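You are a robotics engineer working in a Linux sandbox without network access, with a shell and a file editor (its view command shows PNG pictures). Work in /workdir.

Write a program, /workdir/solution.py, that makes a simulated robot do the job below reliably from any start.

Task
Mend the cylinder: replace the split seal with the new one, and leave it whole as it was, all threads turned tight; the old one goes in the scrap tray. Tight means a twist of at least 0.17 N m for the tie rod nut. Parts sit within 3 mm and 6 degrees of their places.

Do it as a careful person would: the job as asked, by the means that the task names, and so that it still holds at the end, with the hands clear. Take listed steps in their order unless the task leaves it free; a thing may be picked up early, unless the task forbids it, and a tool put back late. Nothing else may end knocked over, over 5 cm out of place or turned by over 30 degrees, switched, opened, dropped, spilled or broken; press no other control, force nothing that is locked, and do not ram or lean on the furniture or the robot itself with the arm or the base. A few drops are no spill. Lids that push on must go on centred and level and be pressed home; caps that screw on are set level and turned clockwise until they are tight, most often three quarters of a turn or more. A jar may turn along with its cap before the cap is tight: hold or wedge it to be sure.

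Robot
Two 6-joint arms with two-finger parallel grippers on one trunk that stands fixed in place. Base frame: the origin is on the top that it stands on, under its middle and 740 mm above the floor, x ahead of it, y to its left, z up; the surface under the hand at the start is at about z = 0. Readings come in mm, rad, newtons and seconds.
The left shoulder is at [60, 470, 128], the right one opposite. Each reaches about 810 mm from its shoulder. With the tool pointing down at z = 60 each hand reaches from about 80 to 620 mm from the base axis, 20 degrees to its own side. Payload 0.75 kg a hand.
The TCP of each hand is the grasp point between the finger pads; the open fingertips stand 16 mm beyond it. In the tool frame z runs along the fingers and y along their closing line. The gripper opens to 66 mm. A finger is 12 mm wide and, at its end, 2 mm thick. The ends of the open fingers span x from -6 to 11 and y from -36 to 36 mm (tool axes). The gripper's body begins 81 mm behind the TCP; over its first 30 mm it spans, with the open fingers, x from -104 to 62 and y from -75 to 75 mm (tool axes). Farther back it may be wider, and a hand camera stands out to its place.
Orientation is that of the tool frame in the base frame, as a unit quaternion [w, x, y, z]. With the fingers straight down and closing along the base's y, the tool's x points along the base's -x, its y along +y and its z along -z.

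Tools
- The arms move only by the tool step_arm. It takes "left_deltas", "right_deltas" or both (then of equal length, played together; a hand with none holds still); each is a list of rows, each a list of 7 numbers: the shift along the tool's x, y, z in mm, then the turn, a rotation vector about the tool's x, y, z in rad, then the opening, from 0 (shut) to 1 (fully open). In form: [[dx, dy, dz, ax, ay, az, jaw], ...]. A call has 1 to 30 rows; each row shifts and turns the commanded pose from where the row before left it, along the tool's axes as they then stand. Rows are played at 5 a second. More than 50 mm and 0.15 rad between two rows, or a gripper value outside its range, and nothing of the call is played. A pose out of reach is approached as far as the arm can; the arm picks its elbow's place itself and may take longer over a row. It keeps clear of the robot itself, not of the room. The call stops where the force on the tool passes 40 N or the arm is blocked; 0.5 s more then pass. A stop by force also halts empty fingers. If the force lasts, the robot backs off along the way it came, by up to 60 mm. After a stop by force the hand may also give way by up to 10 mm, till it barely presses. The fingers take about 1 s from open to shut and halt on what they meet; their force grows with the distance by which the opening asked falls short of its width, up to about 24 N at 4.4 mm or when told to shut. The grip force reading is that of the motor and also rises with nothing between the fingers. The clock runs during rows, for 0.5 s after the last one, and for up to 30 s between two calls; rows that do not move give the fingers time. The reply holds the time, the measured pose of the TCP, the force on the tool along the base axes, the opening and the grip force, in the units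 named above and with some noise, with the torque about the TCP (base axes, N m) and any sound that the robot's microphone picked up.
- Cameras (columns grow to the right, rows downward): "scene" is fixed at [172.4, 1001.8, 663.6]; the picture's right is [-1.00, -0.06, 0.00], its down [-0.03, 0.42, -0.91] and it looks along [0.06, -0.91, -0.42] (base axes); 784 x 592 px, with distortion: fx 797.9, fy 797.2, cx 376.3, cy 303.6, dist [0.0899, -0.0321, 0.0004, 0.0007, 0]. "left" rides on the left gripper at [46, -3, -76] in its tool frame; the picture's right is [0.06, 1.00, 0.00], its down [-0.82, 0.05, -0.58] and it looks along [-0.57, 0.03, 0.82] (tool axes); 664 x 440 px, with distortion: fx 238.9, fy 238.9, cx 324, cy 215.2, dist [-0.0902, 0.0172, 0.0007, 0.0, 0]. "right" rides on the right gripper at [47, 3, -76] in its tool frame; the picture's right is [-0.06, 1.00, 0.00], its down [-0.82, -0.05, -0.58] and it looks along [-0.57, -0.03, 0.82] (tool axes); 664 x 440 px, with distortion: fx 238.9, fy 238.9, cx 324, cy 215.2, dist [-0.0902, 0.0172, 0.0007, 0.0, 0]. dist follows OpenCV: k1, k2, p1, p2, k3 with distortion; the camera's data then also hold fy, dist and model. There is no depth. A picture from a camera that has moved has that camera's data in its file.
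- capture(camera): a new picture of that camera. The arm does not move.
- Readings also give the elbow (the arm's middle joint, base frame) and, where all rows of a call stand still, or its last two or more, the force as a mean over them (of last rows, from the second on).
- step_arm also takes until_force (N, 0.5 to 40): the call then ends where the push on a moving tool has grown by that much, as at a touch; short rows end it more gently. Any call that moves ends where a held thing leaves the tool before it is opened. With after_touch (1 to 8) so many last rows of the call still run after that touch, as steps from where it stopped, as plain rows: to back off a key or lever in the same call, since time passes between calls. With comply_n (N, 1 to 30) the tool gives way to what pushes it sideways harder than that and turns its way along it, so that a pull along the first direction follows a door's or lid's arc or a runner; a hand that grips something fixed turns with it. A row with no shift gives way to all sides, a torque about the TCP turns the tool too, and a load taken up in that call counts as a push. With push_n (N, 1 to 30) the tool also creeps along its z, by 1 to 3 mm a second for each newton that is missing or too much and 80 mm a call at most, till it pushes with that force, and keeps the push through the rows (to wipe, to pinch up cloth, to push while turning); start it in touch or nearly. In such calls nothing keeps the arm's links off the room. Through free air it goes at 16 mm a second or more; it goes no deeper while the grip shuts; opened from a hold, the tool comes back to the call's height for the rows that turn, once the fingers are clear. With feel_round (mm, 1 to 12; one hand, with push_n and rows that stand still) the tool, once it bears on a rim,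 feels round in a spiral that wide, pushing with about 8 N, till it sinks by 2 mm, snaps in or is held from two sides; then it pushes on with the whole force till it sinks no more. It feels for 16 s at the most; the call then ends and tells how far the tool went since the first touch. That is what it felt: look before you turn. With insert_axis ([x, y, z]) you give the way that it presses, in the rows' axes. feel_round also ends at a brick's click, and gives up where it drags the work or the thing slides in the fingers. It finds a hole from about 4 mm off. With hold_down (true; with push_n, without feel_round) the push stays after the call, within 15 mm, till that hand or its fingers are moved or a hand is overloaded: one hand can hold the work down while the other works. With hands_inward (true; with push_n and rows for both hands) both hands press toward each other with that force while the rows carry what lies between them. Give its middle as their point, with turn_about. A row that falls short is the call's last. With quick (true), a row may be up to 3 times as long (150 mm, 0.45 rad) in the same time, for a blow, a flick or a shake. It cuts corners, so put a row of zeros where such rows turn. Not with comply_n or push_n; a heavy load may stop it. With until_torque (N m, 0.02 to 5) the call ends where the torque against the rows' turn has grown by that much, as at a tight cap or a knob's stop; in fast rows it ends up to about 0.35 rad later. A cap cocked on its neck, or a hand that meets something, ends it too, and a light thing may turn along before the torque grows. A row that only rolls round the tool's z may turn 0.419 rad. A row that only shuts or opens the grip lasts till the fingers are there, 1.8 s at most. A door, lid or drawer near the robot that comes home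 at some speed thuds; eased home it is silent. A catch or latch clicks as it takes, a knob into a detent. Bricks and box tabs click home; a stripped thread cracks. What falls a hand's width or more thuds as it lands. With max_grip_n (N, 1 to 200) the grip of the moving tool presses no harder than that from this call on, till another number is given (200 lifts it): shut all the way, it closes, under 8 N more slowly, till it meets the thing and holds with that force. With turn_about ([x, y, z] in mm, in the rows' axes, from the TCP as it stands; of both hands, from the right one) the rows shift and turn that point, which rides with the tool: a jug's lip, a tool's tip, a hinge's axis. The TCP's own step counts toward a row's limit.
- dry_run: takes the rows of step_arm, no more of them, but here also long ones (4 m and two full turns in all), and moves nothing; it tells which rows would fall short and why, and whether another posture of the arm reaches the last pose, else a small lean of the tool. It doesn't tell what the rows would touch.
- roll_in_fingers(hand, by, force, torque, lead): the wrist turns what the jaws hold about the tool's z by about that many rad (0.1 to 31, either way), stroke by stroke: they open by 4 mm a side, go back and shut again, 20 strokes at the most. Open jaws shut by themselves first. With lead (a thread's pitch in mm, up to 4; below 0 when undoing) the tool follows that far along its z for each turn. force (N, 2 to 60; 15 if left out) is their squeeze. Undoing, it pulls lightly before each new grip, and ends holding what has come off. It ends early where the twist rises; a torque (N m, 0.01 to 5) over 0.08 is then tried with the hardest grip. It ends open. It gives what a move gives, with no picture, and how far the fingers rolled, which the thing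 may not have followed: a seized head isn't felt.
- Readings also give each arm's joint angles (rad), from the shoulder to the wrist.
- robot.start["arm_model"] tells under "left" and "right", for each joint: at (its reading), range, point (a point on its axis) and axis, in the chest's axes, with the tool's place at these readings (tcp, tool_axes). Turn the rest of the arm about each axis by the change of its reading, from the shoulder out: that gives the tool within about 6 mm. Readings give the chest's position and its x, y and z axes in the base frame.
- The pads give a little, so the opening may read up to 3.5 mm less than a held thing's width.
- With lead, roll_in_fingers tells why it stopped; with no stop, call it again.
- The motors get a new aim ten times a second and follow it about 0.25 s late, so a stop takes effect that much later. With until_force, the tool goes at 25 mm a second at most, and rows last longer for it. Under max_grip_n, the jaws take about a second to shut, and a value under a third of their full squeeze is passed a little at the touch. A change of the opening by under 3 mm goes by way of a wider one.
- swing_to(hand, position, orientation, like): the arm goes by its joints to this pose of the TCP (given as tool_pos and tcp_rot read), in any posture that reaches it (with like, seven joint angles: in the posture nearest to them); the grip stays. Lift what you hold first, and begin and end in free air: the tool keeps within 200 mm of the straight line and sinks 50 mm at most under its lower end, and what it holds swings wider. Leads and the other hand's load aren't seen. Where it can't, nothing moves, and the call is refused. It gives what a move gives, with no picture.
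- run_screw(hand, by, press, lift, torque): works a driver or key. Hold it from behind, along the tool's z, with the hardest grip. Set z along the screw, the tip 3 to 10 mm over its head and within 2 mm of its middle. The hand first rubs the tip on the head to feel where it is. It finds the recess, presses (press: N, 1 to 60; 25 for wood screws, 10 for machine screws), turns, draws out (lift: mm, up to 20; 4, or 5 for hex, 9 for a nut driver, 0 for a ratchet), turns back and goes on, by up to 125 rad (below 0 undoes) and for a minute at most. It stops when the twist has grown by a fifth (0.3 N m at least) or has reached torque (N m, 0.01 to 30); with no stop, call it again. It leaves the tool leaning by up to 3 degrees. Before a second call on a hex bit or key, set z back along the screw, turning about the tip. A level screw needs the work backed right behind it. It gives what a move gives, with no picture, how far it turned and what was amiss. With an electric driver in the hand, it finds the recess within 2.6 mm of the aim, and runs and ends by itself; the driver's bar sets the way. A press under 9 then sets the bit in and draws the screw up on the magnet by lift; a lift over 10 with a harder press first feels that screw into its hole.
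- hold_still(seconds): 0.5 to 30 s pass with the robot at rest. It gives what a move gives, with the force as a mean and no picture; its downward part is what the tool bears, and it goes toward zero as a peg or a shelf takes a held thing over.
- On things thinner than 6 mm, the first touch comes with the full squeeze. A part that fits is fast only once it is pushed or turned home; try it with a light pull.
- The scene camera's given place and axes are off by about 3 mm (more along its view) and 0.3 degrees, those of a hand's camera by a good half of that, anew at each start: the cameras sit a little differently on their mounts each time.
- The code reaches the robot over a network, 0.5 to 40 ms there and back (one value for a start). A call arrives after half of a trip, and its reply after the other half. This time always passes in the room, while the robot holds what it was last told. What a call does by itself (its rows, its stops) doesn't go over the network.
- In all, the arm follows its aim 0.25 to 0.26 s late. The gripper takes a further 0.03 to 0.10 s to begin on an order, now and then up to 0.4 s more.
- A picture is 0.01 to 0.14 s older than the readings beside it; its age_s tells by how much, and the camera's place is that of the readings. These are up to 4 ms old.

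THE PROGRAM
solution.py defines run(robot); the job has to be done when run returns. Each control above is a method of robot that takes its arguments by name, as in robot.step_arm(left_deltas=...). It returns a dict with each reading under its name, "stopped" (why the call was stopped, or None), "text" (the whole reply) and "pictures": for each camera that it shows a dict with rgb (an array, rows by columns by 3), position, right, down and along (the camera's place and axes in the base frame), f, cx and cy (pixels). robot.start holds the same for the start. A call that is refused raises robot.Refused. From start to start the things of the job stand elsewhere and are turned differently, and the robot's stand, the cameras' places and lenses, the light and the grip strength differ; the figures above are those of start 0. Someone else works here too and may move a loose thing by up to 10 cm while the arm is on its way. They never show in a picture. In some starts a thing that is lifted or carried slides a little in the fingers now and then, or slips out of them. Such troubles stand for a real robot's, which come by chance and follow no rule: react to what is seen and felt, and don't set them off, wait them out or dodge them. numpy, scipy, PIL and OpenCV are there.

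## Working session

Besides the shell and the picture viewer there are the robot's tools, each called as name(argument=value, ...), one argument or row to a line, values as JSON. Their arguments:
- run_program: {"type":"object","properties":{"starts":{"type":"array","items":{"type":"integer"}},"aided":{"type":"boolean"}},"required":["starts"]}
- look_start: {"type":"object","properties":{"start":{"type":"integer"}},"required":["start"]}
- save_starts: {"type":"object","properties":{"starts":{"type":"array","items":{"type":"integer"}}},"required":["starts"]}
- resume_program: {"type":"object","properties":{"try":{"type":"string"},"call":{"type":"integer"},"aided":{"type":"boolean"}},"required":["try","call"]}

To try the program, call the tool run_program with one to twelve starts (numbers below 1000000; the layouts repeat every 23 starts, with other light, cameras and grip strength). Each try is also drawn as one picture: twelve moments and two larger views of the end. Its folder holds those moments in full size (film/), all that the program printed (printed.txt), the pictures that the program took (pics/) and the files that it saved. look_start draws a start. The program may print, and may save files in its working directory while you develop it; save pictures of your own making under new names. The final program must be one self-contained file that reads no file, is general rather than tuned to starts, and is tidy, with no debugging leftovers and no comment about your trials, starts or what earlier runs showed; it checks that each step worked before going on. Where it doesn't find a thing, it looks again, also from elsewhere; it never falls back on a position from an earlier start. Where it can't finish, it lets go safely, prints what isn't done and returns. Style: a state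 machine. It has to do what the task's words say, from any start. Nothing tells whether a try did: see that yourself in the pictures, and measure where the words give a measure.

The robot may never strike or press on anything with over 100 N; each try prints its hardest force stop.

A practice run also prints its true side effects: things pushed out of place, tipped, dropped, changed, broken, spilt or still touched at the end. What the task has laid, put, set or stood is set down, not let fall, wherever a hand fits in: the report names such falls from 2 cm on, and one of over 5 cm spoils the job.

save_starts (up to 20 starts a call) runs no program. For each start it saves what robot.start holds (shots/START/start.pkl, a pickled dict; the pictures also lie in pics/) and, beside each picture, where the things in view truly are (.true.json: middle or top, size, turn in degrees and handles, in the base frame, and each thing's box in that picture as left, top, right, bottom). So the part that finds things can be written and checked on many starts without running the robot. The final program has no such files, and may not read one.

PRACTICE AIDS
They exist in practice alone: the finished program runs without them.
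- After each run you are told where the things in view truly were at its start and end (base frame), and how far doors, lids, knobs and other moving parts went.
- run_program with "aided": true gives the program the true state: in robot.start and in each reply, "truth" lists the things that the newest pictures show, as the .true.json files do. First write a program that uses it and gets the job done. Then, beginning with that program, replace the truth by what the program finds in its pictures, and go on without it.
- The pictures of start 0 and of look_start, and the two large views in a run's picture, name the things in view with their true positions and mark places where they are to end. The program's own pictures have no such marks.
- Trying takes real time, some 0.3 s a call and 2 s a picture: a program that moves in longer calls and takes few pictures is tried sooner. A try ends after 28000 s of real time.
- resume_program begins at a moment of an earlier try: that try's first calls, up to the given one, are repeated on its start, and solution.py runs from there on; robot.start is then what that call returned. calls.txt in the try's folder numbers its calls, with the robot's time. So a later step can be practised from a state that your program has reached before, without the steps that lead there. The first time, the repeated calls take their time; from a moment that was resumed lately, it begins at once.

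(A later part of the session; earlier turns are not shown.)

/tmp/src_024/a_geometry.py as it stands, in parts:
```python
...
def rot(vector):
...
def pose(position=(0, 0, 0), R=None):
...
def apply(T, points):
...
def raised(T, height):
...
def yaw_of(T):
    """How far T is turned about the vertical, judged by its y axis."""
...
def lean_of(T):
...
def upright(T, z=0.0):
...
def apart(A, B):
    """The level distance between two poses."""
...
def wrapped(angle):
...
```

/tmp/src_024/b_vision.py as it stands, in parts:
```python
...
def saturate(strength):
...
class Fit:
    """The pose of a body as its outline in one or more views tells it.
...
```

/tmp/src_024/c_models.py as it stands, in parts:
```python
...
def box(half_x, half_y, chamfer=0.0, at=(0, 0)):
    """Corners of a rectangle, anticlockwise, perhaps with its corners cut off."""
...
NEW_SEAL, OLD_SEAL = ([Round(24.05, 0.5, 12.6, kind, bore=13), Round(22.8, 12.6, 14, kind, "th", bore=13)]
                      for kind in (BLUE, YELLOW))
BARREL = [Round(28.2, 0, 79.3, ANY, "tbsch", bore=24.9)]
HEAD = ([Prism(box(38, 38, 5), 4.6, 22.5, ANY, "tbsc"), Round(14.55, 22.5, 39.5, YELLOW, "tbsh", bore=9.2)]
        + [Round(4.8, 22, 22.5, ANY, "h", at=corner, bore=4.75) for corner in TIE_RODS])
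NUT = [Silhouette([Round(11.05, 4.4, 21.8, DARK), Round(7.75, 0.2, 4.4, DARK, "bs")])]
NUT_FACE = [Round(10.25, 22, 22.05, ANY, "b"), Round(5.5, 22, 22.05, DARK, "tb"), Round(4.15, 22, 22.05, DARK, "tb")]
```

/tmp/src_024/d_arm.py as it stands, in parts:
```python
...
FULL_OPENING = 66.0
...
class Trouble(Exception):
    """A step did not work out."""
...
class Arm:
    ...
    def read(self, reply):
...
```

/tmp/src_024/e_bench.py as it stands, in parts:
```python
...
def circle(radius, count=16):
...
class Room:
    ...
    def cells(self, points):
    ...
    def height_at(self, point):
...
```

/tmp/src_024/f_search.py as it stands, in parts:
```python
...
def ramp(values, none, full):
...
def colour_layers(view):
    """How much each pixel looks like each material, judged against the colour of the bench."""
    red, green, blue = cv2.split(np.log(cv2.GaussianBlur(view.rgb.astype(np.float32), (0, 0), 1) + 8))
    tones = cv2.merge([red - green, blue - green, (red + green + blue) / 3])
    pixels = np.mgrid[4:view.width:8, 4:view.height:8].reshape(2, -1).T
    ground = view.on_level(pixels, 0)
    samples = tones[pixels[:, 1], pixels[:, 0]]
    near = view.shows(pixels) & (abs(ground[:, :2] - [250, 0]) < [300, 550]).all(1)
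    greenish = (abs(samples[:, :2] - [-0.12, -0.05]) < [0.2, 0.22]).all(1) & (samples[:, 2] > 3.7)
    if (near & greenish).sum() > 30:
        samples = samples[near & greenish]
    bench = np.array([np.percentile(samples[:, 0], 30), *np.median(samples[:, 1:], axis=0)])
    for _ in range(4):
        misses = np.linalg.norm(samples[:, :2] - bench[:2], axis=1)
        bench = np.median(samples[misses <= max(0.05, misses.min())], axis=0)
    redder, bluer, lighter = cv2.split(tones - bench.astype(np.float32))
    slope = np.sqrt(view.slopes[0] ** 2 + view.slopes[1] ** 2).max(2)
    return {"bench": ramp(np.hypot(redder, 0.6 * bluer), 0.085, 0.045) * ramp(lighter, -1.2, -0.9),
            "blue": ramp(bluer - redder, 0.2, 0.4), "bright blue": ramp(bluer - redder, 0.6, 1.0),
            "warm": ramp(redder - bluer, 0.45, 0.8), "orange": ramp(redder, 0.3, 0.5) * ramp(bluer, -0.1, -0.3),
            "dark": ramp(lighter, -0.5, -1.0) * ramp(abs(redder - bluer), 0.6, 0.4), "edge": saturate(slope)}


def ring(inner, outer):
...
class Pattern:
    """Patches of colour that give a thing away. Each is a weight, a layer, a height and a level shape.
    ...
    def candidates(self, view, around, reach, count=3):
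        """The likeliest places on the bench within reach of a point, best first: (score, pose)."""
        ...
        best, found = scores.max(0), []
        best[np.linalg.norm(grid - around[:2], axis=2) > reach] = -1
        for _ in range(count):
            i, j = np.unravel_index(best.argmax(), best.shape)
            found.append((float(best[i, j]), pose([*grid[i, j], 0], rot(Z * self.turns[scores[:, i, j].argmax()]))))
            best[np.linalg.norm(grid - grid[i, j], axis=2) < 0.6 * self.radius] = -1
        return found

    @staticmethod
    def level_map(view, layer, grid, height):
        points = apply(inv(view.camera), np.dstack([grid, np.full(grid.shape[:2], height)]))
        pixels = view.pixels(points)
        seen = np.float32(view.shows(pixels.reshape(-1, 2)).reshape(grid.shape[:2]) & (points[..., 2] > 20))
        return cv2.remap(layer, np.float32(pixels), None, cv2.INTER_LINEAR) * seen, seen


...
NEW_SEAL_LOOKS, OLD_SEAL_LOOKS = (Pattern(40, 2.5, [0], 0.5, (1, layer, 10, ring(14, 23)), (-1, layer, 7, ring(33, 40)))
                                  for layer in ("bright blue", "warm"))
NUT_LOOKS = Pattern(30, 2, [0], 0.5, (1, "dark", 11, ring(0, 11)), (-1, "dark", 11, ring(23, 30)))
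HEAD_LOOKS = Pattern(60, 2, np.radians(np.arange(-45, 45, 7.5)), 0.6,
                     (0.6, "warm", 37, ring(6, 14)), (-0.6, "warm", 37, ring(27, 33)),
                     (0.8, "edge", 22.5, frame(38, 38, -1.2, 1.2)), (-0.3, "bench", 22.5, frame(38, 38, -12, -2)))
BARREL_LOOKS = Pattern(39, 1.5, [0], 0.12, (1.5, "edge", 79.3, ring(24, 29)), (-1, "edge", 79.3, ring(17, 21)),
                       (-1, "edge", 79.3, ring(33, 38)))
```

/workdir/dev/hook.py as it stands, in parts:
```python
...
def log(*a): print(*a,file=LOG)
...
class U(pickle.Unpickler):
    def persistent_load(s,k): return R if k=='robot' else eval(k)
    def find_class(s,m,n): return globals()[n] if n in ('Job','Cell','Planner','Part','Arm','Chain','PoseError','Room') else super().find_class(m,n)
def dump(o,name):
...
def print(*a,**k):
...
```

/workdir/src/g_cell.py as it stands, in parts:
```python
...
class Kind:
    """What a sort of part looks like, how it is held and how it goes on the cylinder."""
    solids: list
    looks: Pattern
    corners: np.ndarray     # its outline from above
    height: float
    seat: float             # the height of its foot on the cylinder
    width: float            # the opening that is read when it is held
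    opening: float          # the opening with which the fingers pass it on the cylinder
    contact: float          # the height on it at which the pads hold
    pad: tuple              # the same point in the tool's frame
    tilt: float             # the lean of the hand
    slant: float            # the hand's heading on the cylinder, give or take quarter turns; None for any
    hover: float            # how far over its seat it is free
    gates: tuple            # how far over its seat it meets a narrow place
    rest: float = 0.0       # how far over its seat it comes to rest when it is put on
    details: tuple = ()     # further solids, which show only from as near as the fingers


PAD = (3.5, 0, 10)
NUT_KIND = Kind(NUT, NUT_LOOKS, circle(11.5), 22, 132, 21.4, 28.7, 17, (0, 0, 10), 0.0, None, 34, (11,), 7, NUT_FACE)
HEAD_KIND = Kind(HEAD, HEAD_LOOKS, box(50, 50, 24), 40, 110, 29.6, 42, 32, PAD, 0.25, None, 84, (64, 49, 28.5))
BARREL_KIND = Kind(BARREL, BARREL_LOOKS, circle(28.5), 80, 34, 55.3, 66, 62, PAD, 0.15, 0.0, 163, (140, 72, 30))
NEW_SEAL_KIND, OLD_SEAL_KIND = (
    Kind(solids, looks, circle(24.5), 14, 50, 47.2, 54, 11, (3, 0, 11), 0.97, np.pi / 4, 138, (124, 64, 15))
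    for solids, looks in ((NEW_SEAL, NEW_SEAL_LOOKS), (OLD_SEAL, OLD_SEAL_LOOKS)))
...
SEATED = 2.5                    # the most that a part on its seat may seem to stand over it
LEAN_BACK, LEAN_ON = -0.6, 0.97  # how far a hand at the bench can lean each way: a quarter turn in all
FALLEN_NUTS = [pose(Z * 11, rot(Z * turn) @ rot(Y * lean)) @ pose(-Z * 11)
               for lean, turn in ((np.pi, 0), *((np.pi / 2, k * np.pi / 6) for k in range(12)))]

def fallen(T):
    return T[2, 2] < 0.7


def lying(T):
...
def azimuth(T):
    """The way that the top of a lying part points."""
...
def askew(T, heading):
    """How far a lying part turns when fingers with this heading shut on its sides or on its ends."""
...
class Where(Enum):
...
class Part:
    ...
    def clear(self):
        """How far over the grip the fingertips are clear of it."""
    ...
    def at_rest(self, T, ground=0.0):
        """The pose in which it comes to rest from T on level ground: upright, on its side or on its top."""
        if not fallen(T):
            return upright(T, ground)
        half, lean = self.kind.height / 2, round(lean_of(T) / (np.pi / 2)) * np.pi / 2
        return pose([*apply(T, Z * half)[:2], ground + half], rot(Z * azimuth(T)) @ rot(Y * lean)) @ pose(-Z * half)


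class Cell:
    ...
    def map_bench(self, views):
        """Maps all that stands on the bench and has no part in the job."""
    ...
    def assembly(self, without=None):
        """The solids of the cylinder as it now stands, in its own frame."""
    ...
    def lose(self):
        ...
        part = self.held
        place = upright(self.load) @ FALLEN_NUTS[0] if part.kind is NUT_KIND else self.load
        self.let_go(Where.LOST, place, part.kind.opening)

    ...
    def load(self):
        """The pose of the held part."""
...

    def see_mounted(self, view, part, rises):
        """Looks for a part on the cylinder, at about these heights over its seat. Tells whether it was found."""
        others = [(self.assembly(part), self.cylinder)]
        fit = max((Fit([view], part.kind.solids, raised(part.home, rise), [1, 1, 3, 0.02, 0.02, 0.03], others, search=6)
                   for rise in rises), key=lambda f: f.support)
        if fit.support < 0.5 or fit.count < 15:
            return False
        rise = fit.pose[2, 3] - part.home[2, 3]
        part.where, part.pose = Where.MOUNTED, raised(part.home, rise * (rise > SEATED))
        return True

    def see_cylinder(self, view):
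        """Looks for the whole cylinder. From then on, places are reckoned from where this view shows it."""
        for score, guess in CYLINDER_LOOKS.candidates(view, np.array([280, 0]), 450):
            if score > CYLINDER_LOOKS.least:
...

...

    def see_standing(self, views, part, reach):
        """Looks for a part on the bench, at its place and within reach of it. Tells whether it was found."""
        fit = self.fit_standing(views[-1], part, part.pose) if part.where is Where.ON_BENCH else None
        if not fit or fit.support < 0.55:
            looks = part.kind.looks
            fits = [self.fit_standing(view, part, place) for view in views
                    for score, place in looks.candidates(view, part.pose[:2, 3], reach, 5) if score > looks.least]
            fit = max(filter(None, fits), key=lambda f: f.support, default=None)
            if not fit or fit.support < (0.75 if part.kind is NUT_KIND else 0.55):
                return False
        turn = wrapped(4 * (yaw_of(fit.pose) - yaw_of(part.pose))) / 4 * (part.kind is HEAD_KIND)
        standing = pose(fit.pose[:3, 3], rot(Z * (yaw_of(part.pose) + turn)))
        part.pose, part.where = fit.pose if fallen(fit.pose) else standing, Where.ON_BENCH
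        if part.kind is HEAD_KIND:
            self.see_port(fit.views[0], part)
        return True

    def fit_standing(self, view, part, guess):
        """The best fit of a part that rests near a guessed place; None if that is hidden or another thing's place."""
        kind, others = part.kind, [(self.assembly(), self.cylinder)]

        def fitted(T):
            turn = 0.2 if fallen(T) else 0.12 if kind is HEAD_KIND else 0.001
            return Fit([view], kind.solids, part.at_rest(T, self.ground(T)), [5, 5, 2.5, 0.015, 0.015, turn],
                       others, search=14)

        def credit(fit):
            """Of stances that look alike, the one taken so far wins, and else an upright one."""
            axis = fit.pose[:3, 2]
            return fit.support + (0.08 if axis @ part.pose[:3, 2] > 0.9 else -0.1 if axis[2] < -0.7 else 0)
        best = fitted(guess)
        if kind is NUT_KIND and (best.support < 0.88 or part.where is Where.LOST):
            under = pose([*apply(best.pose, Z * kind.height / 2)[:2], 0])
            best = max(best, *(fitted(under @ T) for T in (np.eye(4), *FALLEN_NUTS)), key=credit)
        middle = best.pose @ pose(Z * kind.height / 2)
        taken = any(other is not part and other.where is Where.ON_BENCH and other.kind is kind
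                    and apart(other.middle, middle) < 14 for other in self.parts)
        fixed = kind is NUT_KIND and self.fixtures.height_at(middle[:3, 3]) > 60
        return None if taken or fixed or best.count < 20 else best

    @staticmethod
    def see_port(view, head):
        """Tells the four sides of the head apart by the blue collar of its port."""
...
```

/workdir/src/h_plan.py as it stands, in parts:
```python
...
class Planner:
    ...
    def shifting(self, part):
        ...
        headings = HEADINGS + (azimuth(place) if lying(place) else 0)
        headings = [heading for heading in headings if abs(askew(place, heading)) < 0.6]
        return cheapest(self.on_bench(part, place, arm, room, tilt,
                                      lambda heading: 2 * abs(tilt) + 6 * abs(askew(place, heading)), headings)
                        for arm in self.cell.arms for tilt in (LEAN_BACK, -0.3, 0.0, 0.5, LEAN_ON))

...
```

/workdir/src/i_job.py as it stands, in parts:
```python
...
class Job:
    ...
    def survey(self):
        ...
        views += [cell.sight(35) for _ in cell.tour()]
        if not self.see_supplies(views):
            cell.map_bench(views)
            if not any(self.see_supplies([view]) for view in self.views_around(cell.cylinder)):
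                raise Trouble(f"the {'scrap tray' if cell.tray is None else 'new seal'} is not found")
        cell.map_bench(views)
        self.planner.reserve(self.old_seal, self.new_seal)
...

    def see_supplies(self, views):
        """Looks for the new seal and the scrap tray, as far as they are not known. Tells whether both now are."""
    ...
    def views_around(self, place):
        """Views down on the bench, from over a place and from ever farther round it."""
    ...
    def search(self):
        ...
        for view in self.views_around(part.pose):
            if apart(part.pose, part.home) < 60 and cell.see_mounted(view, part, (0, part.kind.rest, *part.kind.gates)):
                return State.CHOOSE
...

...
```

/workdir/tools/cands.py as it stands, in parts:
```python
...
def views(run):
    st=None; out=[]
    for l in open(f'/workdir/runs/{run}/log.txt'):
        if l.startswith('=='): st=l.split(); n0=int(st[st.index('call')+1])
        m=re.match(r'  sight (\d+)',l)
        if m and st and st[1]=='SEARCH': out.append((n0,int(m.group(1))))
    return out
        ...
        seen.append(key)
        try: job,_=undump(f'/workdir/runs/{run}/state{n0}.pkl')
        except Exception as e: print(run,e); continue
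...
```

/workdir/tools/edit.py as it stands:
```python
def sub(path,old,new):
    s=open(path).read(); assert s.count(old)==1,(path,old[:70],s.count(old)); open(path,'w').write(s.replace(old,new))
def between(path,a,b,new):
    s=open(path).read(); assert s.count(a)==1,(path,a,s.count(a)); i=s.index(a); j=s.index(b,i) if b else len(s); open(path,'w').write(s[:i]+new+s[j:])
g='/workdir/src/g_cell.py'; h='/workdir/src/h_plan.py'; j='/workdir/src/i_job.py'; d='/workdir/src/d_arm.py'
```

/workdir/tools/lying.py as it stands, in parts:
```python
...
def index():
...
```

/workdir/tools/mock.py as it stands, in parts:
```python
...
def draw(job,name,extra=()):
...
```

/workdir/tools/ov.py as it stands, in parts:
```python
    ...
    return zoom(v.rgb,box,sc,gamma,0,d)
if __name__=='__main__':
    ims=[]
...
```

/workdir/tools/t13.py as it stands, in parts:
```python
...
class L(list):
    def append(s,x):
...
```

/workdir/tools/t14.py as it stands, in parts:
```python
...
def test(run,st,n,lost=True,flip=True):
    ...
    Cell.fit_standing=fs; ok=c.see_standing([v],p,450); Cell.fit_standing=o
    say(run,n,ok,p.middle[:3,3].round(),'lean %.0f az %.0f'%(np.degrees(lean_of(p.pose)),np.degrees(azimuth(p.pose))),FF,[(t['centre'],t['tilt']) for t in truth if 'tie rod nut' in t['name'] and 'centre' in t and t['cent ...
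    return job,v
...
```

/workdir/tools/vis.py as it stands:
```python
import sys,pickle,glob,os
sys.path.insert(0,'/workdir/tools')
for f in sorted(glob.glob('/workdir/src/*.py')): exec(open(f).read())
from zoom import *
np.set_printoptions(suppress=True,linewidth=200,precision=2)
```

```bash
cd /workdir; cat > /tmp/t4.py <<'EOF'
import pickle,numpy as np
np.set_printoptions(suppress=True,precision=0)
rows=pickle.load(open('/tmp/cands0.pkl','rb'))+pickle.load(open('/tmp/cands1.pkl','rb'))
T=[r for r in rows if r[2]]; F=[r for r in rows if not r[2]]
print(len(T),len(F))
for D in (430,480,520,600,2000):
    t=[r for r in T if r[4]>0 and r[6]<D]; f=[r for r in F if r[4]>0 and r[6]<D]
    print(D,'true',len(t),'false',len(f),'sup>.75',sum(r[4]>.75 for r in t),sum(r[4]>.75 for r in f),[(th,sum(r[4]+r[3]>th for r in t),sum(r[4]+r[3]>th for r in f)) for th in (1.3,1.4,1.5,1.6)])
print('true rejected',[(r[0],r[1],round(r[3],2),int(r[6]),int(r[7])) for r in T if r[4]<0 and r[6]<500])
print('weak true')
for r in sorted(T,key=lambda r:r[3]+r[4]):
    if r[4]>0 and r[6]<520 and r[3]+r[4]<1.6: print(r[0],r[1],'%.2f %.2f'%r[3:5],r[5],int(r[6]),r[7],r[8],int(r[9]))
print('strong false')
for r in sorted(F,key=lambda r:-r[3]-r[4]):
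    if r[4]>0 and r[3]+r[4]>1.25: print(r[0],r[1],'%.2f %.2f'%r[3:5],r[5],int(r[6]),r[7],r[8],int(r[9]))
EOF
python3 /tmp/t4.py
```

```text
396 989
430 true 274 false 131 sup>.75 246 1 [(1.3, 272, 14), (1.4, 268, 6), (1.5, 249, 2), (1.6, 241, 1)]
480 true 310 false 185 sup>.75 281 1 [(1.3, 308, 17), (1.4, 304, 7), (1.5, 283, 2), (1.6, 272, 1)]
520 true 320 false 195 sup>.75 289 1 [(1.3, 317, 17), (1.4, 313, 7), (1.5, 291, 2), (1.6, 279, 1)]
600 true 332 false 217 sup>.75 300 1 [(1.3, 329, 18), (1.4, 325, 7), (1.5, 301, 2), (1.6, 288, 1)]
2000 true 332 false 217 sup>.75 300 1 [(1.3, 329, 18), (1.4, 325, 7), (1.5, 301, 2), (1.6, 288, 1)]
true rejected [('024_start75', 458, 0.61, 406, 0), ('024_start77', 75, 1.0, 472, 0), ('024_start79', 186, 0.99, 449, 0), ('025_start92', 302, 0.9, 392, 0), ('025_start92', 410, 0.95, 482, 0), ('025_start94', 301, 0.73, 386, 0), ('025_start94', 529, 0.6, 348, 0), ('025_start94', 535, 0.71, 410, 0), ('025_start96', 197, 0.99, 380, 0), ('025_start96', 312, 0.85, 349, 0), ('025_start96', 559, 0.99, 343, 0), ('025_start96', 573, 1.0, 442, 0), ('025_start96', 580, 0.65, 497, 0), ('025_start96', 587, 0.53, 396, 0), ('025_start96', 590, 0.81, 496, 0), ('025_start96', 600, 0.91, 343, 0), ('025_start96', 602, 0.96, 444, 0), ('025_start96', 609, 0.61, 497, 0), ('025_start96', 629, 0.96, 348, 0), ('025_start98', 132, 0.85, 393, 0), ('025_start98', 280, 0.91, 375, 0), ('025_start98', 286, 0.97, 382, 0), ('025_start98', 294, 0.97, 444, 0), ('025_start98', 496, 0.79, 415, 0), ('025_start98', 544, 0.9, 439, 0), ('025_start98', 560, 0.9, 499, 0), ('025_start98', 564, 0.91, 345, 0), ('025_start101', 359, 0.95, 353, 0), ('025_start101', 363, 0.68, 467, 0), ('025_start101', 377, 0.86, 494, 0), ('025_start101', 379, 1.0, 371, 0), ('025_start101', 379, 0.82, 415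, 0), ('025_start101', 404, 0.86, 494, 0), ('025_start101', 460, 1.0, 371, 0), ('025_start93', 266, 0.99, 394, 0), ('025_start95', 362, 0.99, 345, 0), ('025_start95', 362, 0.83, 469, 0), ('025_start95', 385, 1.0, 372, 0), ('025_start97', 315, 0.77, 414, 0), ('025_start97', 363, 0.77, 347, 0), ('025_start97', 522, 0.93, 376, 0), ('025_start99', 339, 0.69, 394, 0)]
weak true
025_start96 594 0.54 0.71 21 360 0.0 [ 384. -122.   11.] 10
025_start96 257 0.71 0.55 29 348 0.0 [ 351. -152.   11.] 6
025_start101 368 0.75 0.55 20 499 0.0 [ 446. -187.   11.] 0
025_start101 326 0.83 0.50 22 415 0.0 [ 446. -174.   10.] 2
025_start96 460 0.78 0.57 21 367 0.0 [ 352. -144.   11.] 4
025_start97 292 0.73 0.64 22 425 0.0 [ 183. -217.   11.] 21
025_start97 307 0.73 0.67 24 375 0.0 [ 198. -199.   10.] 5
025_start97 288 0.75 0.67 24 337 0.0 [ 197. -199.   11.] 6
025_start96 257 0.51 0.90 21 357 0.0 [ 371. -131.   11.] 7
025_start97 276 0.56 0.86 21 377 0.0 [ 197. -200.   11.] 21
025_start101 298 0.82 0.60 20 384 0.0 [ 442. -178.   11.] 6
025_start101 371 0.84 0.59 22 469 0.0 [ 455. -177.   12.] 7
025_start96 559 0.61 0.83 23 450 0.0 [ 386. -125.   11.] 6
025_start97 292 0.80 0.64 22 424 0.0 [ 183. -218.   11.] 10
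025_start101 357 0.83 0.62 21 388 0.0 [ 445. -178.   11.] 6
025_start101 359 0.79 0.67 21 350 0.0 [ 447. -179.   11.] 3
025_start96 580 0.71 0.74 23 397 0.0 [ 386. -122.   11.] 2
025_start97 282 0.79 0.67 21 364 0.0 [ 184. -219.   11.] 10
022_start28 86 0.89 0.57 23 357 13.873899 [ 354. -105.   11.] 1
022_start29 77 0.62 0.84 25 355 0.0 [ 319. -317.   11.] 6
025_start101 681 0.83 0.64 22 417 0.0 [ 445. -175.   11.] 3
025_start101 361 0.78 0.70 23 367 0.0 [ 444. -175.   11.] 4
025_start97 282 0.72 0.76 25 372 0.0 [ 198. -200.   11.] 2
025_start101 368 0.83 0.65 20 485 0.0 [ 445. -167.   12.] 3
025_start97 363 0.77 0.71 24 338 0.0 [ 183. -220.   11.] 12
025_start101 616 0.85 0.64 22 419 0.0 [ 447. -176.   10.] 1
025_start97 290 0.82 0.67 21 391 0.0 [ 184. -218.   11.] 8
025_start96 137 0.95 0.54 24 338 0.0 [ 353. -150.   11.] 0
025_start97 288 0.79 0.71 24 337 0.0 [ 184. -220.   11.] 12
025_start97 307 0.79 0.71 21 366 0.0 [ 184. -219.   11.] 11
025_start96 609 0.71 0.80 20 400 0.0 [ 386. -122.   11.] 5
025_start94 558 0.84 0.67 21 375 0.0 [ 106. -186.   11.] 5
025_start96 312 0.66 0.87 23 445 0.0 [ 354. -153.   11.] 6
024_start77 80 0.73 0.80 25 353 0.0 [348. 129.  11.] 4
022_start27 95 0.64 0.90 20 497 0.0 [ 406. -180.   10.] 10
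025_start97 315 0.82 0.73 22 392 0.0 [ 185. -220.   10.] 7
025_start97 446 0.77 0.81 26 338 0.0 [ 197. -199.   11.] 7
025_start96 559 0.76 0.82 22 448 0.0 [ 364. -134.   12.] 11
025_start97 446 0.78 0.81 26 338 0.0 [ 197. -199.   11.] 13
025_start96 592 0.77 0.82 22 459 0.0 [ 384. -123.   13.] 1
025_start98 546 0.74 0.86 21 361 0.0 [ 300. -350.   11.] 5
strong false
025_start101 444 0.62 1.00 20 380 0.0 [ 329. -240.   11.] 13
025_start101 365 0.77 0.74 23 426 0.0 [ 444. -181.   13.] 19
025_start96 629 0.93 0.56 25 361 0.0 [176. -37.  11.] 1
025_start98 496 0.94 0.54 24 362 0.0 [ 384. -428.   11.] 7
025_start94 531 0.79 0.65 23 393 0.0 [ 199. -188.   11.] 6
025_start95 380 0.76 0.68 22 468 0.0 [  16. -104.   10.] 4
025_start97 290 0.79 0.61 23 400 0.0 [ 285. -308.   11.] 1
025_start98 541 0.74 0.65 20 575 0.0 [ 292. -330.   11.] 6
025_start98 546 0.84 0.55 20 469 0.0 [419. -83.  12.] 7
025_start98 475 0.89 0.50 24 352 0.0 [ 336. -476.   11.] 9
025_start101 681 0.78 0.58 24 417 0.0 [ 445. -180.   11.] 13
025_start98 555 0.64 0.73 22 447 25.0 [  5. -81.  11.] 4
025_start92 302 0.79 0.55 20 424 0.0 [66.  8. 11.] 3
025_start98 278 0.81 0.52 21 412 0.0 [416. -80.  12.] 7
025_start96 600 0.93 0.40 20 355 0.0 [176. -37.  11.] 3
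025_start101 361 0.72 0.59 22 368 0.0 [ 445. -177.   11.] 15
025_start101 326 0.78 0.52 25 414 0.0 [ 444. -197.   11.] 3
025_start96 609 0.66 0.64 25 351 0.0 [ 188. -115.   11.] 2
025_start96 573 0.75 0.55 22 386 0.0 [167. -25.  11.] 6
025_start101 357 0.74 0.55 22 382 0.0 [ 443. -200.   11.] 3
022_start28 81 0.67 0.60 20 508 0.0 [-0. 65. 11.] 6
025_start95 380 0.76 0.50 20 442 0.0 [-21. -61.  11.] 0
025_start92 383 0.80 0.46 26 390 0.0 [137.  26.  11.] 1
025_start101 373 0.61 0.65 20 542 0.0 [-35.  95.  11.] 0
025_start94 521 0.71 0.55 20 367 0.0 [ 190. -189.   11.] 6
025_start99 307 0.76 0.50 22 443 0.0 [13. 87. 11.] 3
025_start96 602 0.73 0.52 21 392 0.0 [165. -26.  10.] 5
025_start101 375 0.70 0.55 20 524 0.0 [ 448. -200.   12.] 6
025_start92 410 0.82 0.43 23 395 0.0 [136.  26.  11.] 0
025_start101 363 0.75 0.50 20 520 0.0 [-48.  34.  11.] 3
```

```bash
cd /workdir && cp -r src /tmp/src_025
cd tools && python3 - <<'EOF'
from edit import *
f='/workdir/src/f_search.py'
sub(f,'''            "dark": ramp(lighter, -0.5, -1.0) * ramp(abs(redder - bluer), 0.6, 0.4), "edge": saturate(slope)}''',
'''            "dark": ramp(lighter, -0.5, -1.0) * ramp(abs(redder - bluer), 0.6, 0.4),
            "pale": ramp(lighter, 0.05, 0.25) * ramp(abs(redder - bluer), 0.6, 0.4), "edge": saturate(slope)}''')
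s=open(f).read()
s+='''LYING_BARREL_LOOKS = Pattern(68, 4, [0], 0.3, (1, "pale", 35, ring(0, 24)), (-1, "pale", 35, ring(58, 68)))
'''
open(f,'w').write(s)

sub(g,'''    looks: Pattern
''','''    looks: tuple            # the patterns by which it is found
''')
sub(g,'''    details: tuple = ()     # further solids, which show only from as near as the fingers

''','''    details: tuple = ()     # further solids, which show only from as near as the fingers
    stances: tuple = ()     # how it may come to rest after a fall, other than upright


def leaning(lean, turns, middle, height):
    """Poses of a part that leans each of these ways, with its middle at a height."""
    return tuple(pose(Z * height, rot(Z * turn) @ rot(Y * lean)) @ pose(-Z * middle) for turn in np.radians(turns))

''')
between(g,'NUT_KIND = Kind(','WHOLE = ','''NUT_KIND = Kind(NUT, (NUT_LOOKS,), circle(11.5), 22, 132, 21.4, 28.7, 17, (0, 0, 10), 0.0, None, 34, (11,), 7, NUT_FACE,
                stances=leaning(np.pi, [0], 11, 11) + leaning(np.pi / 2, range(0, 360, 30), 11, 11))
HEAD_KIND = Kind(HEAD, (HEAD_LOOKS,), box(50, 50, 24), 40, 110, 29.6, 42, 32, PAD, 0.25, None, 84, (64, 49, 28.5))
BARREL_KIND = Kind(BARREL, (BARREL_LOOKS, LYING_BARREL_LOOKS), circle(28.5), 80, 34, 55.3, 66, 62, PAD, 0.15, 0.0, 163,
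                   (140, 72, 30), stances=leaning(np.pi / 2, range(0, 180, 15), 40, 28))
NEW_SEAL_KIND, OLD_SEAL_KIND = (
    Kind(solids, (looks,), circle(24.5), 14, 50, 47.2, 54, 11, (3, 0, 11), 0.97, np.pi / 4, 138, (124, 64, 15),
         stances=leaning(0.28, range(0, 360, 45), 7, 13.5))
    for solids, looks in ((NEW_SEAL, NEW_SEAL_LOOKS), (OLD_SEAL, OLD_SEAL_LOOKS)))
''')
between(g,'FALLEN_NUTS = ','\n\ndef fallen','')
sub(g,"upright(self.load) @ FALLEN_NUTS[0] if","upright(self.load) @ part.kind.stances[0] if")
sub(g,'''        return pose([*apply(T, Z * half)[:2], ground + half], rot(Z * azimuth(T)) @ rot(Y * lean)) @ pose(-Z * half)
''','''        middle = [*apply(T, Z * half)[:2], ground + (self.kind.width / 2 if lying(T) else half)]
        return pose(middle, rot(Z * azimuth(T)) @ rot(Y * lean)) @ pose(-Z * half)
''')
between(g,'    def see_mounted(','    def see_cylinder','''    def see_mounted(self, view, part, rises):
        """Looks for a part on the cylinder: at about these heights over its seat, or cocked. Tells whether it is there."""
        others, middle = [(self.assembly(part), self.cylinder)], Z * part.kind.height / 2
        guesses = [raised(part.home, rise) for rise in rises] + [part.home @ T for T in part.kind.stances if not fallen(T)]
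        fit = max((Fit([view], part.kind.solids, guess, [1, 1, 3, 0.02, 0.02, 0.03], others, search=6) for guess in guesses),
                  key=lambda f: f.support - 0.3 * lean_of(f.pose))
        if fit.support < 0.5 or fit.count < 15:
            return False
        rise = (apply(fit.pose, middle) - apply(part.home, middle))[2]
        part.where, part.pose = Where.MOUNTED, raised(part.home, rise * (rise > SEATED))
        return True

''')
between(g,'    def see_standing(','    @staticmethod\n    def see_port','''    def see_standing(self, views, part, reach):
        """Looks for a part on the bench, at its place and within reach of it. Tells whether it was found.

        The outline of a nut is small and easily mistaken, so that its colours have to agree as well."""
        fit = self.fit_standing(views[-1], part, part.pose) if part.where is Where.ON_BENCH else None
        if not fit or fit.support < 0.55:
            finds = [(self.fit_standing(view, part, place), score) for view in views for looks in part.kind.looks
                     for score, place in looks.candidates(view, part.pose[:2, 3], reach, 5) if score > looks.least]
            finds = [(fit.support - (1.1 - score) / 2 * (part.kind is NUT_KIND), fit) for fit, score in finds if fit]
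            merit, fit = max(finds, key=lambda find: find[0], default=(0, None))
            if merit < 0.55:
                return False
        turn = wrapped(4 * (yaw_of(fit.pose) - yaw_of(part.pose))) / 4 * (part.kind is HEAD_KIND)
        standing = pose(fit.pose[:3, 3], rot(Z * (yaw_of(part.pose) + turn)))
        part.pose, part.where = fit.pose if fallen(fit.pose) else standing, Where.ON_BENCH
        if part.kind is HEAD_KIND:
            self.see_port(fit.views[0], part)
        return True

    def fit_standing(self, view, part, guess):
        """The best fit of a part that rests near a guessed place; None if that is ill seen or another thing's place."""
        kind, others, ground = part.kind, [(self.assembly(), self.cylinder)], self.ground(guess)
        if kind.width * view.focal[0] < 11 * np.linalg.norm(guess[:3, 3] - view.camera[:3, 3]):
            return None

        def fitted(T):
            turn = 0.2 if fallen(T) else 0.12 if kind is HEAD_KIND else 0.001
            return Fit([view], kind.solids, T, [5, 5, 2.5, 0.015, 0.015, turn], others, search=14)

        def credit(fit):
            """Of stances that look alike, the one taken so far wins, and else an upright one."""
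            axis = fit.pose[:3, 2]
            return fit.support + (0.08 if axis @ part.pose[:3, 2] > 0.98 else -0.1 if axis[2] < -0.7 else 0)
        best = fitted(part.at_rest(guess, ground))
        if kind.stances and (best.support < (0.88 if kind is NUT_KIND else 0.65) or part.where is Where.LOST):
            under = pose([*apply(best.pose if best.support > 0.4 else guess, Z * kind.height / 2)[:2], ground])
            best = max(best, *(fitted(under @ T) for T in (np.eye(4), *kind.stances)), key=credit)
        middle = best.pose @ pose(Z * kind.height / 2)
        taken = any(other is not part and other.where is Where.ON_BENCH and other.kind is kind
                    and apart(other.middle, middle) < 14 for other in self.parts)
        return None if taken or self.fixtures.height_at(middle[:3, 3]) > 60 or best.count < 16 else best

''')
sub(h,"for tilt in (LEAN_BACK, -0.3, 0.0, 0.5, LEAN_ON))","for tilt in np.linspace(LEAN_BACK, LEAN_ON, 9))")
sub(h,'''        headings = [heading for heading in headings if abs(askew(place, heading)) < 0.6]
''','''        headings = [heading for heading in headings if abs(askew(place, heading)) < 0.6]
        if lying(place) and part.kind.height > FULL_OPENING:
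            headings = [azimuth(place), azimuth(place) + np.pi]
''')
sub(j,'''        if not self.see_supplies(views):
            cell.map_bench(views)
            if not any(self.see_supplies([view]) for view in self.views_around(cell.cylinder)):
                raise Trouble(f"the {'scrap tray' if cell.tray is None else 'new seal'} is not found")
''','''        further = self.views_around(cell.cylinder)
        while not self.see_supplies(views):
            cell.map_bench(views)
            views.append(next(further, None))
            if views[-1] is None:
                raise Trouble(f"the {'scrap tray' if cell.tray is None else 'new seal'} is not found")
''')
sub(j,"apart(part.pose, part.home) < 60 and cell.see_mounted","apart(part.pose, part.home) < 120 and cell.see_mounted")
EOF
grep -n "FALLEN_NUTS" /workdir/src/*.py /workdir/dev/*.py
```

```text
(no output)
```

```bash
cd /workdir/tools && python3 - <<'EOF'
from edit import *
sub(g,"axis @ part.pose[:3, 2] > 0.98","axis @ part.pose[:3, 2] > 0.9")
sub(g,"        if kind.stances and (best.support < (0.88 if kind is NUT_KIND else 0.65) or part.where is Where.LOST):\n",
"        if best.support < 0.65 or kind is NUT_KIND and (best.support < 0.88 or part.where is Where.LOST):\n")
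sub(g,'''            best = max(best, *(fitted(under @ T) for T in (np.eye(4), *kind.stances)), key=credit)
''','''            upright_there = pose(R=rot(Z * yaw_of(guess)))
            best = max(best, *(fitted(under @ T) for T in (upright_there, *kind.stances)), key=credit)
''')
sub(g,'''        taken = any(other is not part and other.where is Where.ON_BENCH and other.kind is kind
                    and apart(other.middle, middle) < 14 for other in self.parts)
''','''        taken = any(apart(other.middle, middle) < 14 for other in self.parts
                    if other is not part and other.where is Where.ON_BENCH)
''')
EOF
cat > replay.py <<'EOF'
"""Replays saved views through the present see_mounted / see_standing. Args: run state_call view [view...]"""
import sys,glob,pickle,gzip,time,re,os
from ov import *
cv2.setNumThreads(1)
class Rb:
    class Refused(Exception): pass
import vis
class U(pickle.Unpickler):
    def persistent_load(s,k): return Rb if k=='robot' else eval(k)
    def find_class(s,m,n): return globals()[n] if n in ('Job','Cell','Planner','Part','Arm','Chain','PoseError','Room') else super().find_class(m,n)
def undump(name): return U(gzip.open(name,'rb')).load()
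FITS=[]
_F=Fit.__init__
def _i(s,*a,**k): _F(s,*a,**k); FITS.append(s)
Fit.__init__=_i
def states(run):
    st=None
    for l in open(f'/workdir/runs/{run}/log.txt'):
        if l.startswith('=='): w=l.split(); st=(w[1],int(w[w.index('call')+1]))
        m=re.match(r'  sight (\d+)',l)
        if m and st: yield st,int(m.group(1))
def truth_of(part,truth,near):
    nm='tie rod nut' if part.kind is NUT_KIND else part.name
    L=sorted([t for t in truth if nm in t['name'] and 'centre' in t],key=lambda t:np.linalg.norm(np.array(t['centre'][:2])-near[:2]))
    return L[0] if L else None
def one(run,n,what):
    (name,n0)=dict((b,a) for a,b in states(run))[n]
    job,_=undump(f'/workdir/runs/{run}/state{n0}.pkl'); c=job.cell; p=job.part; v,tool,C,parts,truth=load(run,n); FITS.clear(); t=time.process_time()
    if what=='m': ok=c.see_mounted(v,p,(0,p.kind.rest,*p.kind.gates) if name=='SEARCH' else (p.rise,))
    else: ok=c.see_standing([v],p,450 if name=='SEARCH' else 130)
    mid=p.middle[:3,3]+getattr(c,'shift',0); tr=truth_of(p,truth,mid)
    print(run,n,name,p.name,ok,mid.round(),'lean %.0f az %.0f'%(np.degrees(lean_of(p.pose)),np.degrees(azimuth(p.pose))),'truth',tr and (tr['centre'],tr['tilt'],tr['yaw']),'best',sorted([round(f.support,2) for f in FITS if f.count>15])[-3:],len(FITS),'%.1fs'%(time.process_time()-t),flush=True)
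    return v,p,c
if __name__=='__main__':
    for a in sys.argv[1:]:
        if '_' in a: run=a
        elif a in 'ms': what=a
        else: one(run,int(a),what)
EOF
python3 replay.py m 025_start99 366 373 025_start100 345 352 025_start101 645 652 025_start93 262 s 025_start92 405 408 410 025_start94 515 517 519 521 523 025_start96 133 135 137 557 559 024_start77 75 77 80
```

```text
025_start99 366 SEARCH split seal True [ 243. -100.   61.] lean 0 az 0 truth ([241.0, -99.0, 63.0], 16, -106.0) best [0.79, 0.82, 0.82] 13 0.4s
025_start99 373 GRIP split seal True [ 243. -100.   63.] lean 0 az 0 truth ([241.0, -99.0, 63.0], 16, -106.0) best [0.25, 0.41, 0.84] 9 0.3s
025_start100 345 SEARCH split seal True [ 243. -100.   66.] lean 0 az 0 truth ([244.0, -98.0, 63.0], 16, -95.0) best [0.69, 0.74, 0.84] 13 0.4s
025_start100 352 GRIP split seal True [ 243. -100.   64.] lean 0 az 0 truth ([244.0, -98.0, 63.0], 16, -95.0) best [0.28, 0.33, 0.84] 9 0.4s
025_start101 645 SEARCH split seal True [ 243. -100.   72.] lean 0 az 0 truth ([243.0, -98.0, 63.0], 16, -96.0) best [0.71, 0.76, 0.79] 13 0.4s
025_start101 652 GRIP split seal True [ 243. -100.   64.] lean 0 az 0 truth ([243.0, -98.0, 63.0], 16, -96.0) best [0.36, 0.6, 0.63] 9 0.4s
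025_start93 262 SEARCH head True [ 243. -100.  130.] lean 0 az 0 truth ([237.0, -100.0, 130.0], 0, -90.0) best [0.31, 0.75, 0.75] 5 0.2s
025_start92 405 SEARCH new seal True [178. -83.  15.] lean 0 az 0 truth ([176.0, -83.0, 13.0], 17, -126.0) best [0.69, 0.74, 0.76] 10 0.6s
025_start92 408 FETCH new seal True [175. -83.  15.] lean 0 az 0 truth ([176.0, -83.0, 13.0], 17, -126.0) best [0.35, 0.39, 0.79] 10 0.5s
025_start92 410 SEARCH new seal True [175. -81.   8.] lean 0 az 0 truth ([176.0, -83.0, 13.0], 17, -126.0) best [0.76] 1 0.3s
025_start94 515 SEARCH barrel True [ 145. -176.   27.] lean 90 az 98 truth ([145.0, -178.0, 28.0], 90, -171.0) best [0.73, 0.85, 0.88] 112 5.1s
025_start94 517 SEARCH barrel True [ 608. -205.   28.] lean 89 az 99 truth ([145.0, -178.0, 28.0], 90, -171.0) best [0.67, 0.7, 0.76] 84 4.6s
025_start94 519 SEARCH barrel False [ 368. -237.  207.] lean 1 az 97 truth ([145.0, -178.0, 28.0], 90, -171.0) best [0.45, 0.59, 0.6] 112 5.3s
025_start94 521 SEARCH barrel True [ 145. -178.   29.] lean 90 az 98 truth ([145.0, -178.0, 28.0], 90, -171.0) best [0.44, 0.94, 0.95] 84 4.3s
025_start94 523 SEARCH barrel False [ 368. -237.  207.] lean 1 az 97 truth ([145.0, -178.0, 28.0], 90, -171.0) best [0.43, 0.49, 0.51] 84 4.0s
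025_start96 133 SEARCH second nut True [ 348. -151.   11.] lean 180 az 166 truth ([347.0, -152.0, 11.0], 0, -79.0) best [0.71, 0.74, 0.79] 45 2.1s
025_start96 135 SEARCH second nut True [ 348. -152.   11.] lean 90 az -59 truth ([347.0, -152.0, 11.0], 0, -79.0) best [0.52, 0.58, 0.73] 45 1.7s
025_start96 137 SEARCH second nut False [ 363. -174.   11.] lean 180 az -113 truth ([347.0, -152.0, 11.0], 0, -79.0) best [0.57, 0.57, 0.61] 60 2.3s
025_start96 557 SEARCH barrel False [196.   3. 238.] lean 3 az 40 truth ([151.0, -73.0, 28.0], 90, -143.0) best [0.45, 0.48, 0.5] 140 6.4s
025_start96 559 SEARCH barrel False [196.   3. 238.] lean 3 az 40 truth ([151.0, -73.0, 28.0], 90, -143.0) best [0.56, 0.58, 0.59] 140 6.1s
024_start77 75 SEARCH first nut False [285. -76.  11.] lean 180 az -21 truth ([271.0, -128.0, 143.0], 0, -90.0) best [0.31] 60 2.0s
024_start77 77 SEARCH first nut False [285. -76.  11.] lean 180 az -21 truth ([271.0, -128.0, 143.0], 0, -90.0) best [] 60 1.7s
024_start77 80 SEARCH first nut True [348. 133.  11.] lean 90 az -56 truth ([348.0, 131.0, 13.0], 53, 2.0) best [0.71, 0.76, 0.8] 45 1.7s
```

```bash
cd /workdir/tools && cat > /tmp/t5.py <<'EOF'
import sys; sys.path.insert(0,'/workdir/tools')
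from replay import *
v,p,c=one('025_start94',517,'s')
i,j=c.fixtures.cells(p.middle[:3,3]); print(c.fixtures.heights[i-10:i+11:2,j-10:j+11:2])
print([(round(s,2),T[:2,3]) for s,T in LYING_BARREL_LOOKS.candidates(v,np.array([368,-237]),450,5)])
cv2.imwrite('/workdir/v/a.png',draw(v,[(BARREL,p.pose)],sc=1.5))
for run,n in (('025_start94',515),('025_start94',521),('025_start96',559),('025_start96',571),('025_start96',573),('025_start96',576)):
    try: v=load(run,n)[0]
    except: continue
    print(run,n,[(round(s,2),T[:2,3]) for s,T in LYING_BARREL_LOOKS.candidates(v,np.array([268,-137]),450,4)])
EOF
python3 /tmp/t5.py; ls ../runs/025_start96/view5[6-9]*
```

```text
025_start94 517 SEARCH barrel True [ 608. -205.   28.] lean 89 az 99 truth ([145.0, -178.0, 28.0], 90, -171.0) best [0.67, 0.7, 0.76] 84 4.2s
[[  0.   0.   0.   0.   0.   0. 268. 268. 268. 268. 268.]
 [  0.   0.   0.   0.   0.   0. 268. 268. 268. 268. 268.]
 [  0.   0.   0.   0.   0.   0. 268. 268. 268. 268. 268.]
 [  0.   0.   0.   0.   0.   0. 268. 268. 268. 268. 268.]
 [  0.   0.   0.   0.   0.   0. 268. 268. 268. 268. 268.]
 [  0.   0.   0.   0.   0.   0. 268. 268. 268. 268. 268.]
 [  0.   0.   0.   0.   0.   0. 268. 268. 268. 268. 268.]
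 [  0.   0.   0.   0.   0.   0. 268. 268. 268. 268. 268.]
 [  0.   0.   0.   0.   0.   0.   0. 268. 268. 268. 268.]
 [  0.   0.   0.   0.   0.   0.   0. 268. 268. 268. 268.]
 [  0.   0.   0.   0.   0.   0.   0. 268. 268. 268. 268.]]
[(0.57, array([ 626., -223.])), (0.5, array([ 754., -199.])), (0.49, array([ 410., -203.])), (0.46, array([ 514., -239.])), (0.45, array([ 670., -219.]))]
025_start94 515 [(0.81, array([ 126., -131.])), (0.65, array([ 142., -171.])), (0.53, array([ 502., -227.])), (0.51, array([258.,  -7.]))]
025_start94 521 [(0.84, array([-98.,  61.])), (0.74, array([ 142., -167.])), (0.66, array([ 490., -155.])), (0.65, array([ -22., -123.]))]
025_start96 559 [(0.81, array([470., 121.])), (0.8, array([402.,  93.])), (0.64, array([446., -91.])), (0.63, array([ 522., -119.]))]
025_start96 571 [(0.65, array([402.,  93.])), (0.57, array([578., 121.])), (0.55, array([ 486., -259.])), (0.55, array([442., 105.]))]
025_start96 573 [(0.81, array([478., 121.])), (0.78, array([402.,  93.])), (0.73, array([430.,   9.])), (0.51, array([ 590., -251.]))]
../runs/025_start96/view563.pkl
../runs/025_start96/view565.pkl
../runs/025_start96/view571.pkl
../runs/025_start96/view573.pkl
../runs/025_start96/view575.pkl
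../runs/025_start96/view577.pkl
../runs/025_start96/view580.pkl
../runs/025_start96/view583.pkl
../runs/025_start96/view585.pkl
../runs/025_start96/view587.pkl
../runs/025_start96/view590.pkl
../runs/025_start96/view592.pkl
../runs/025_start96/view594.pkl
```

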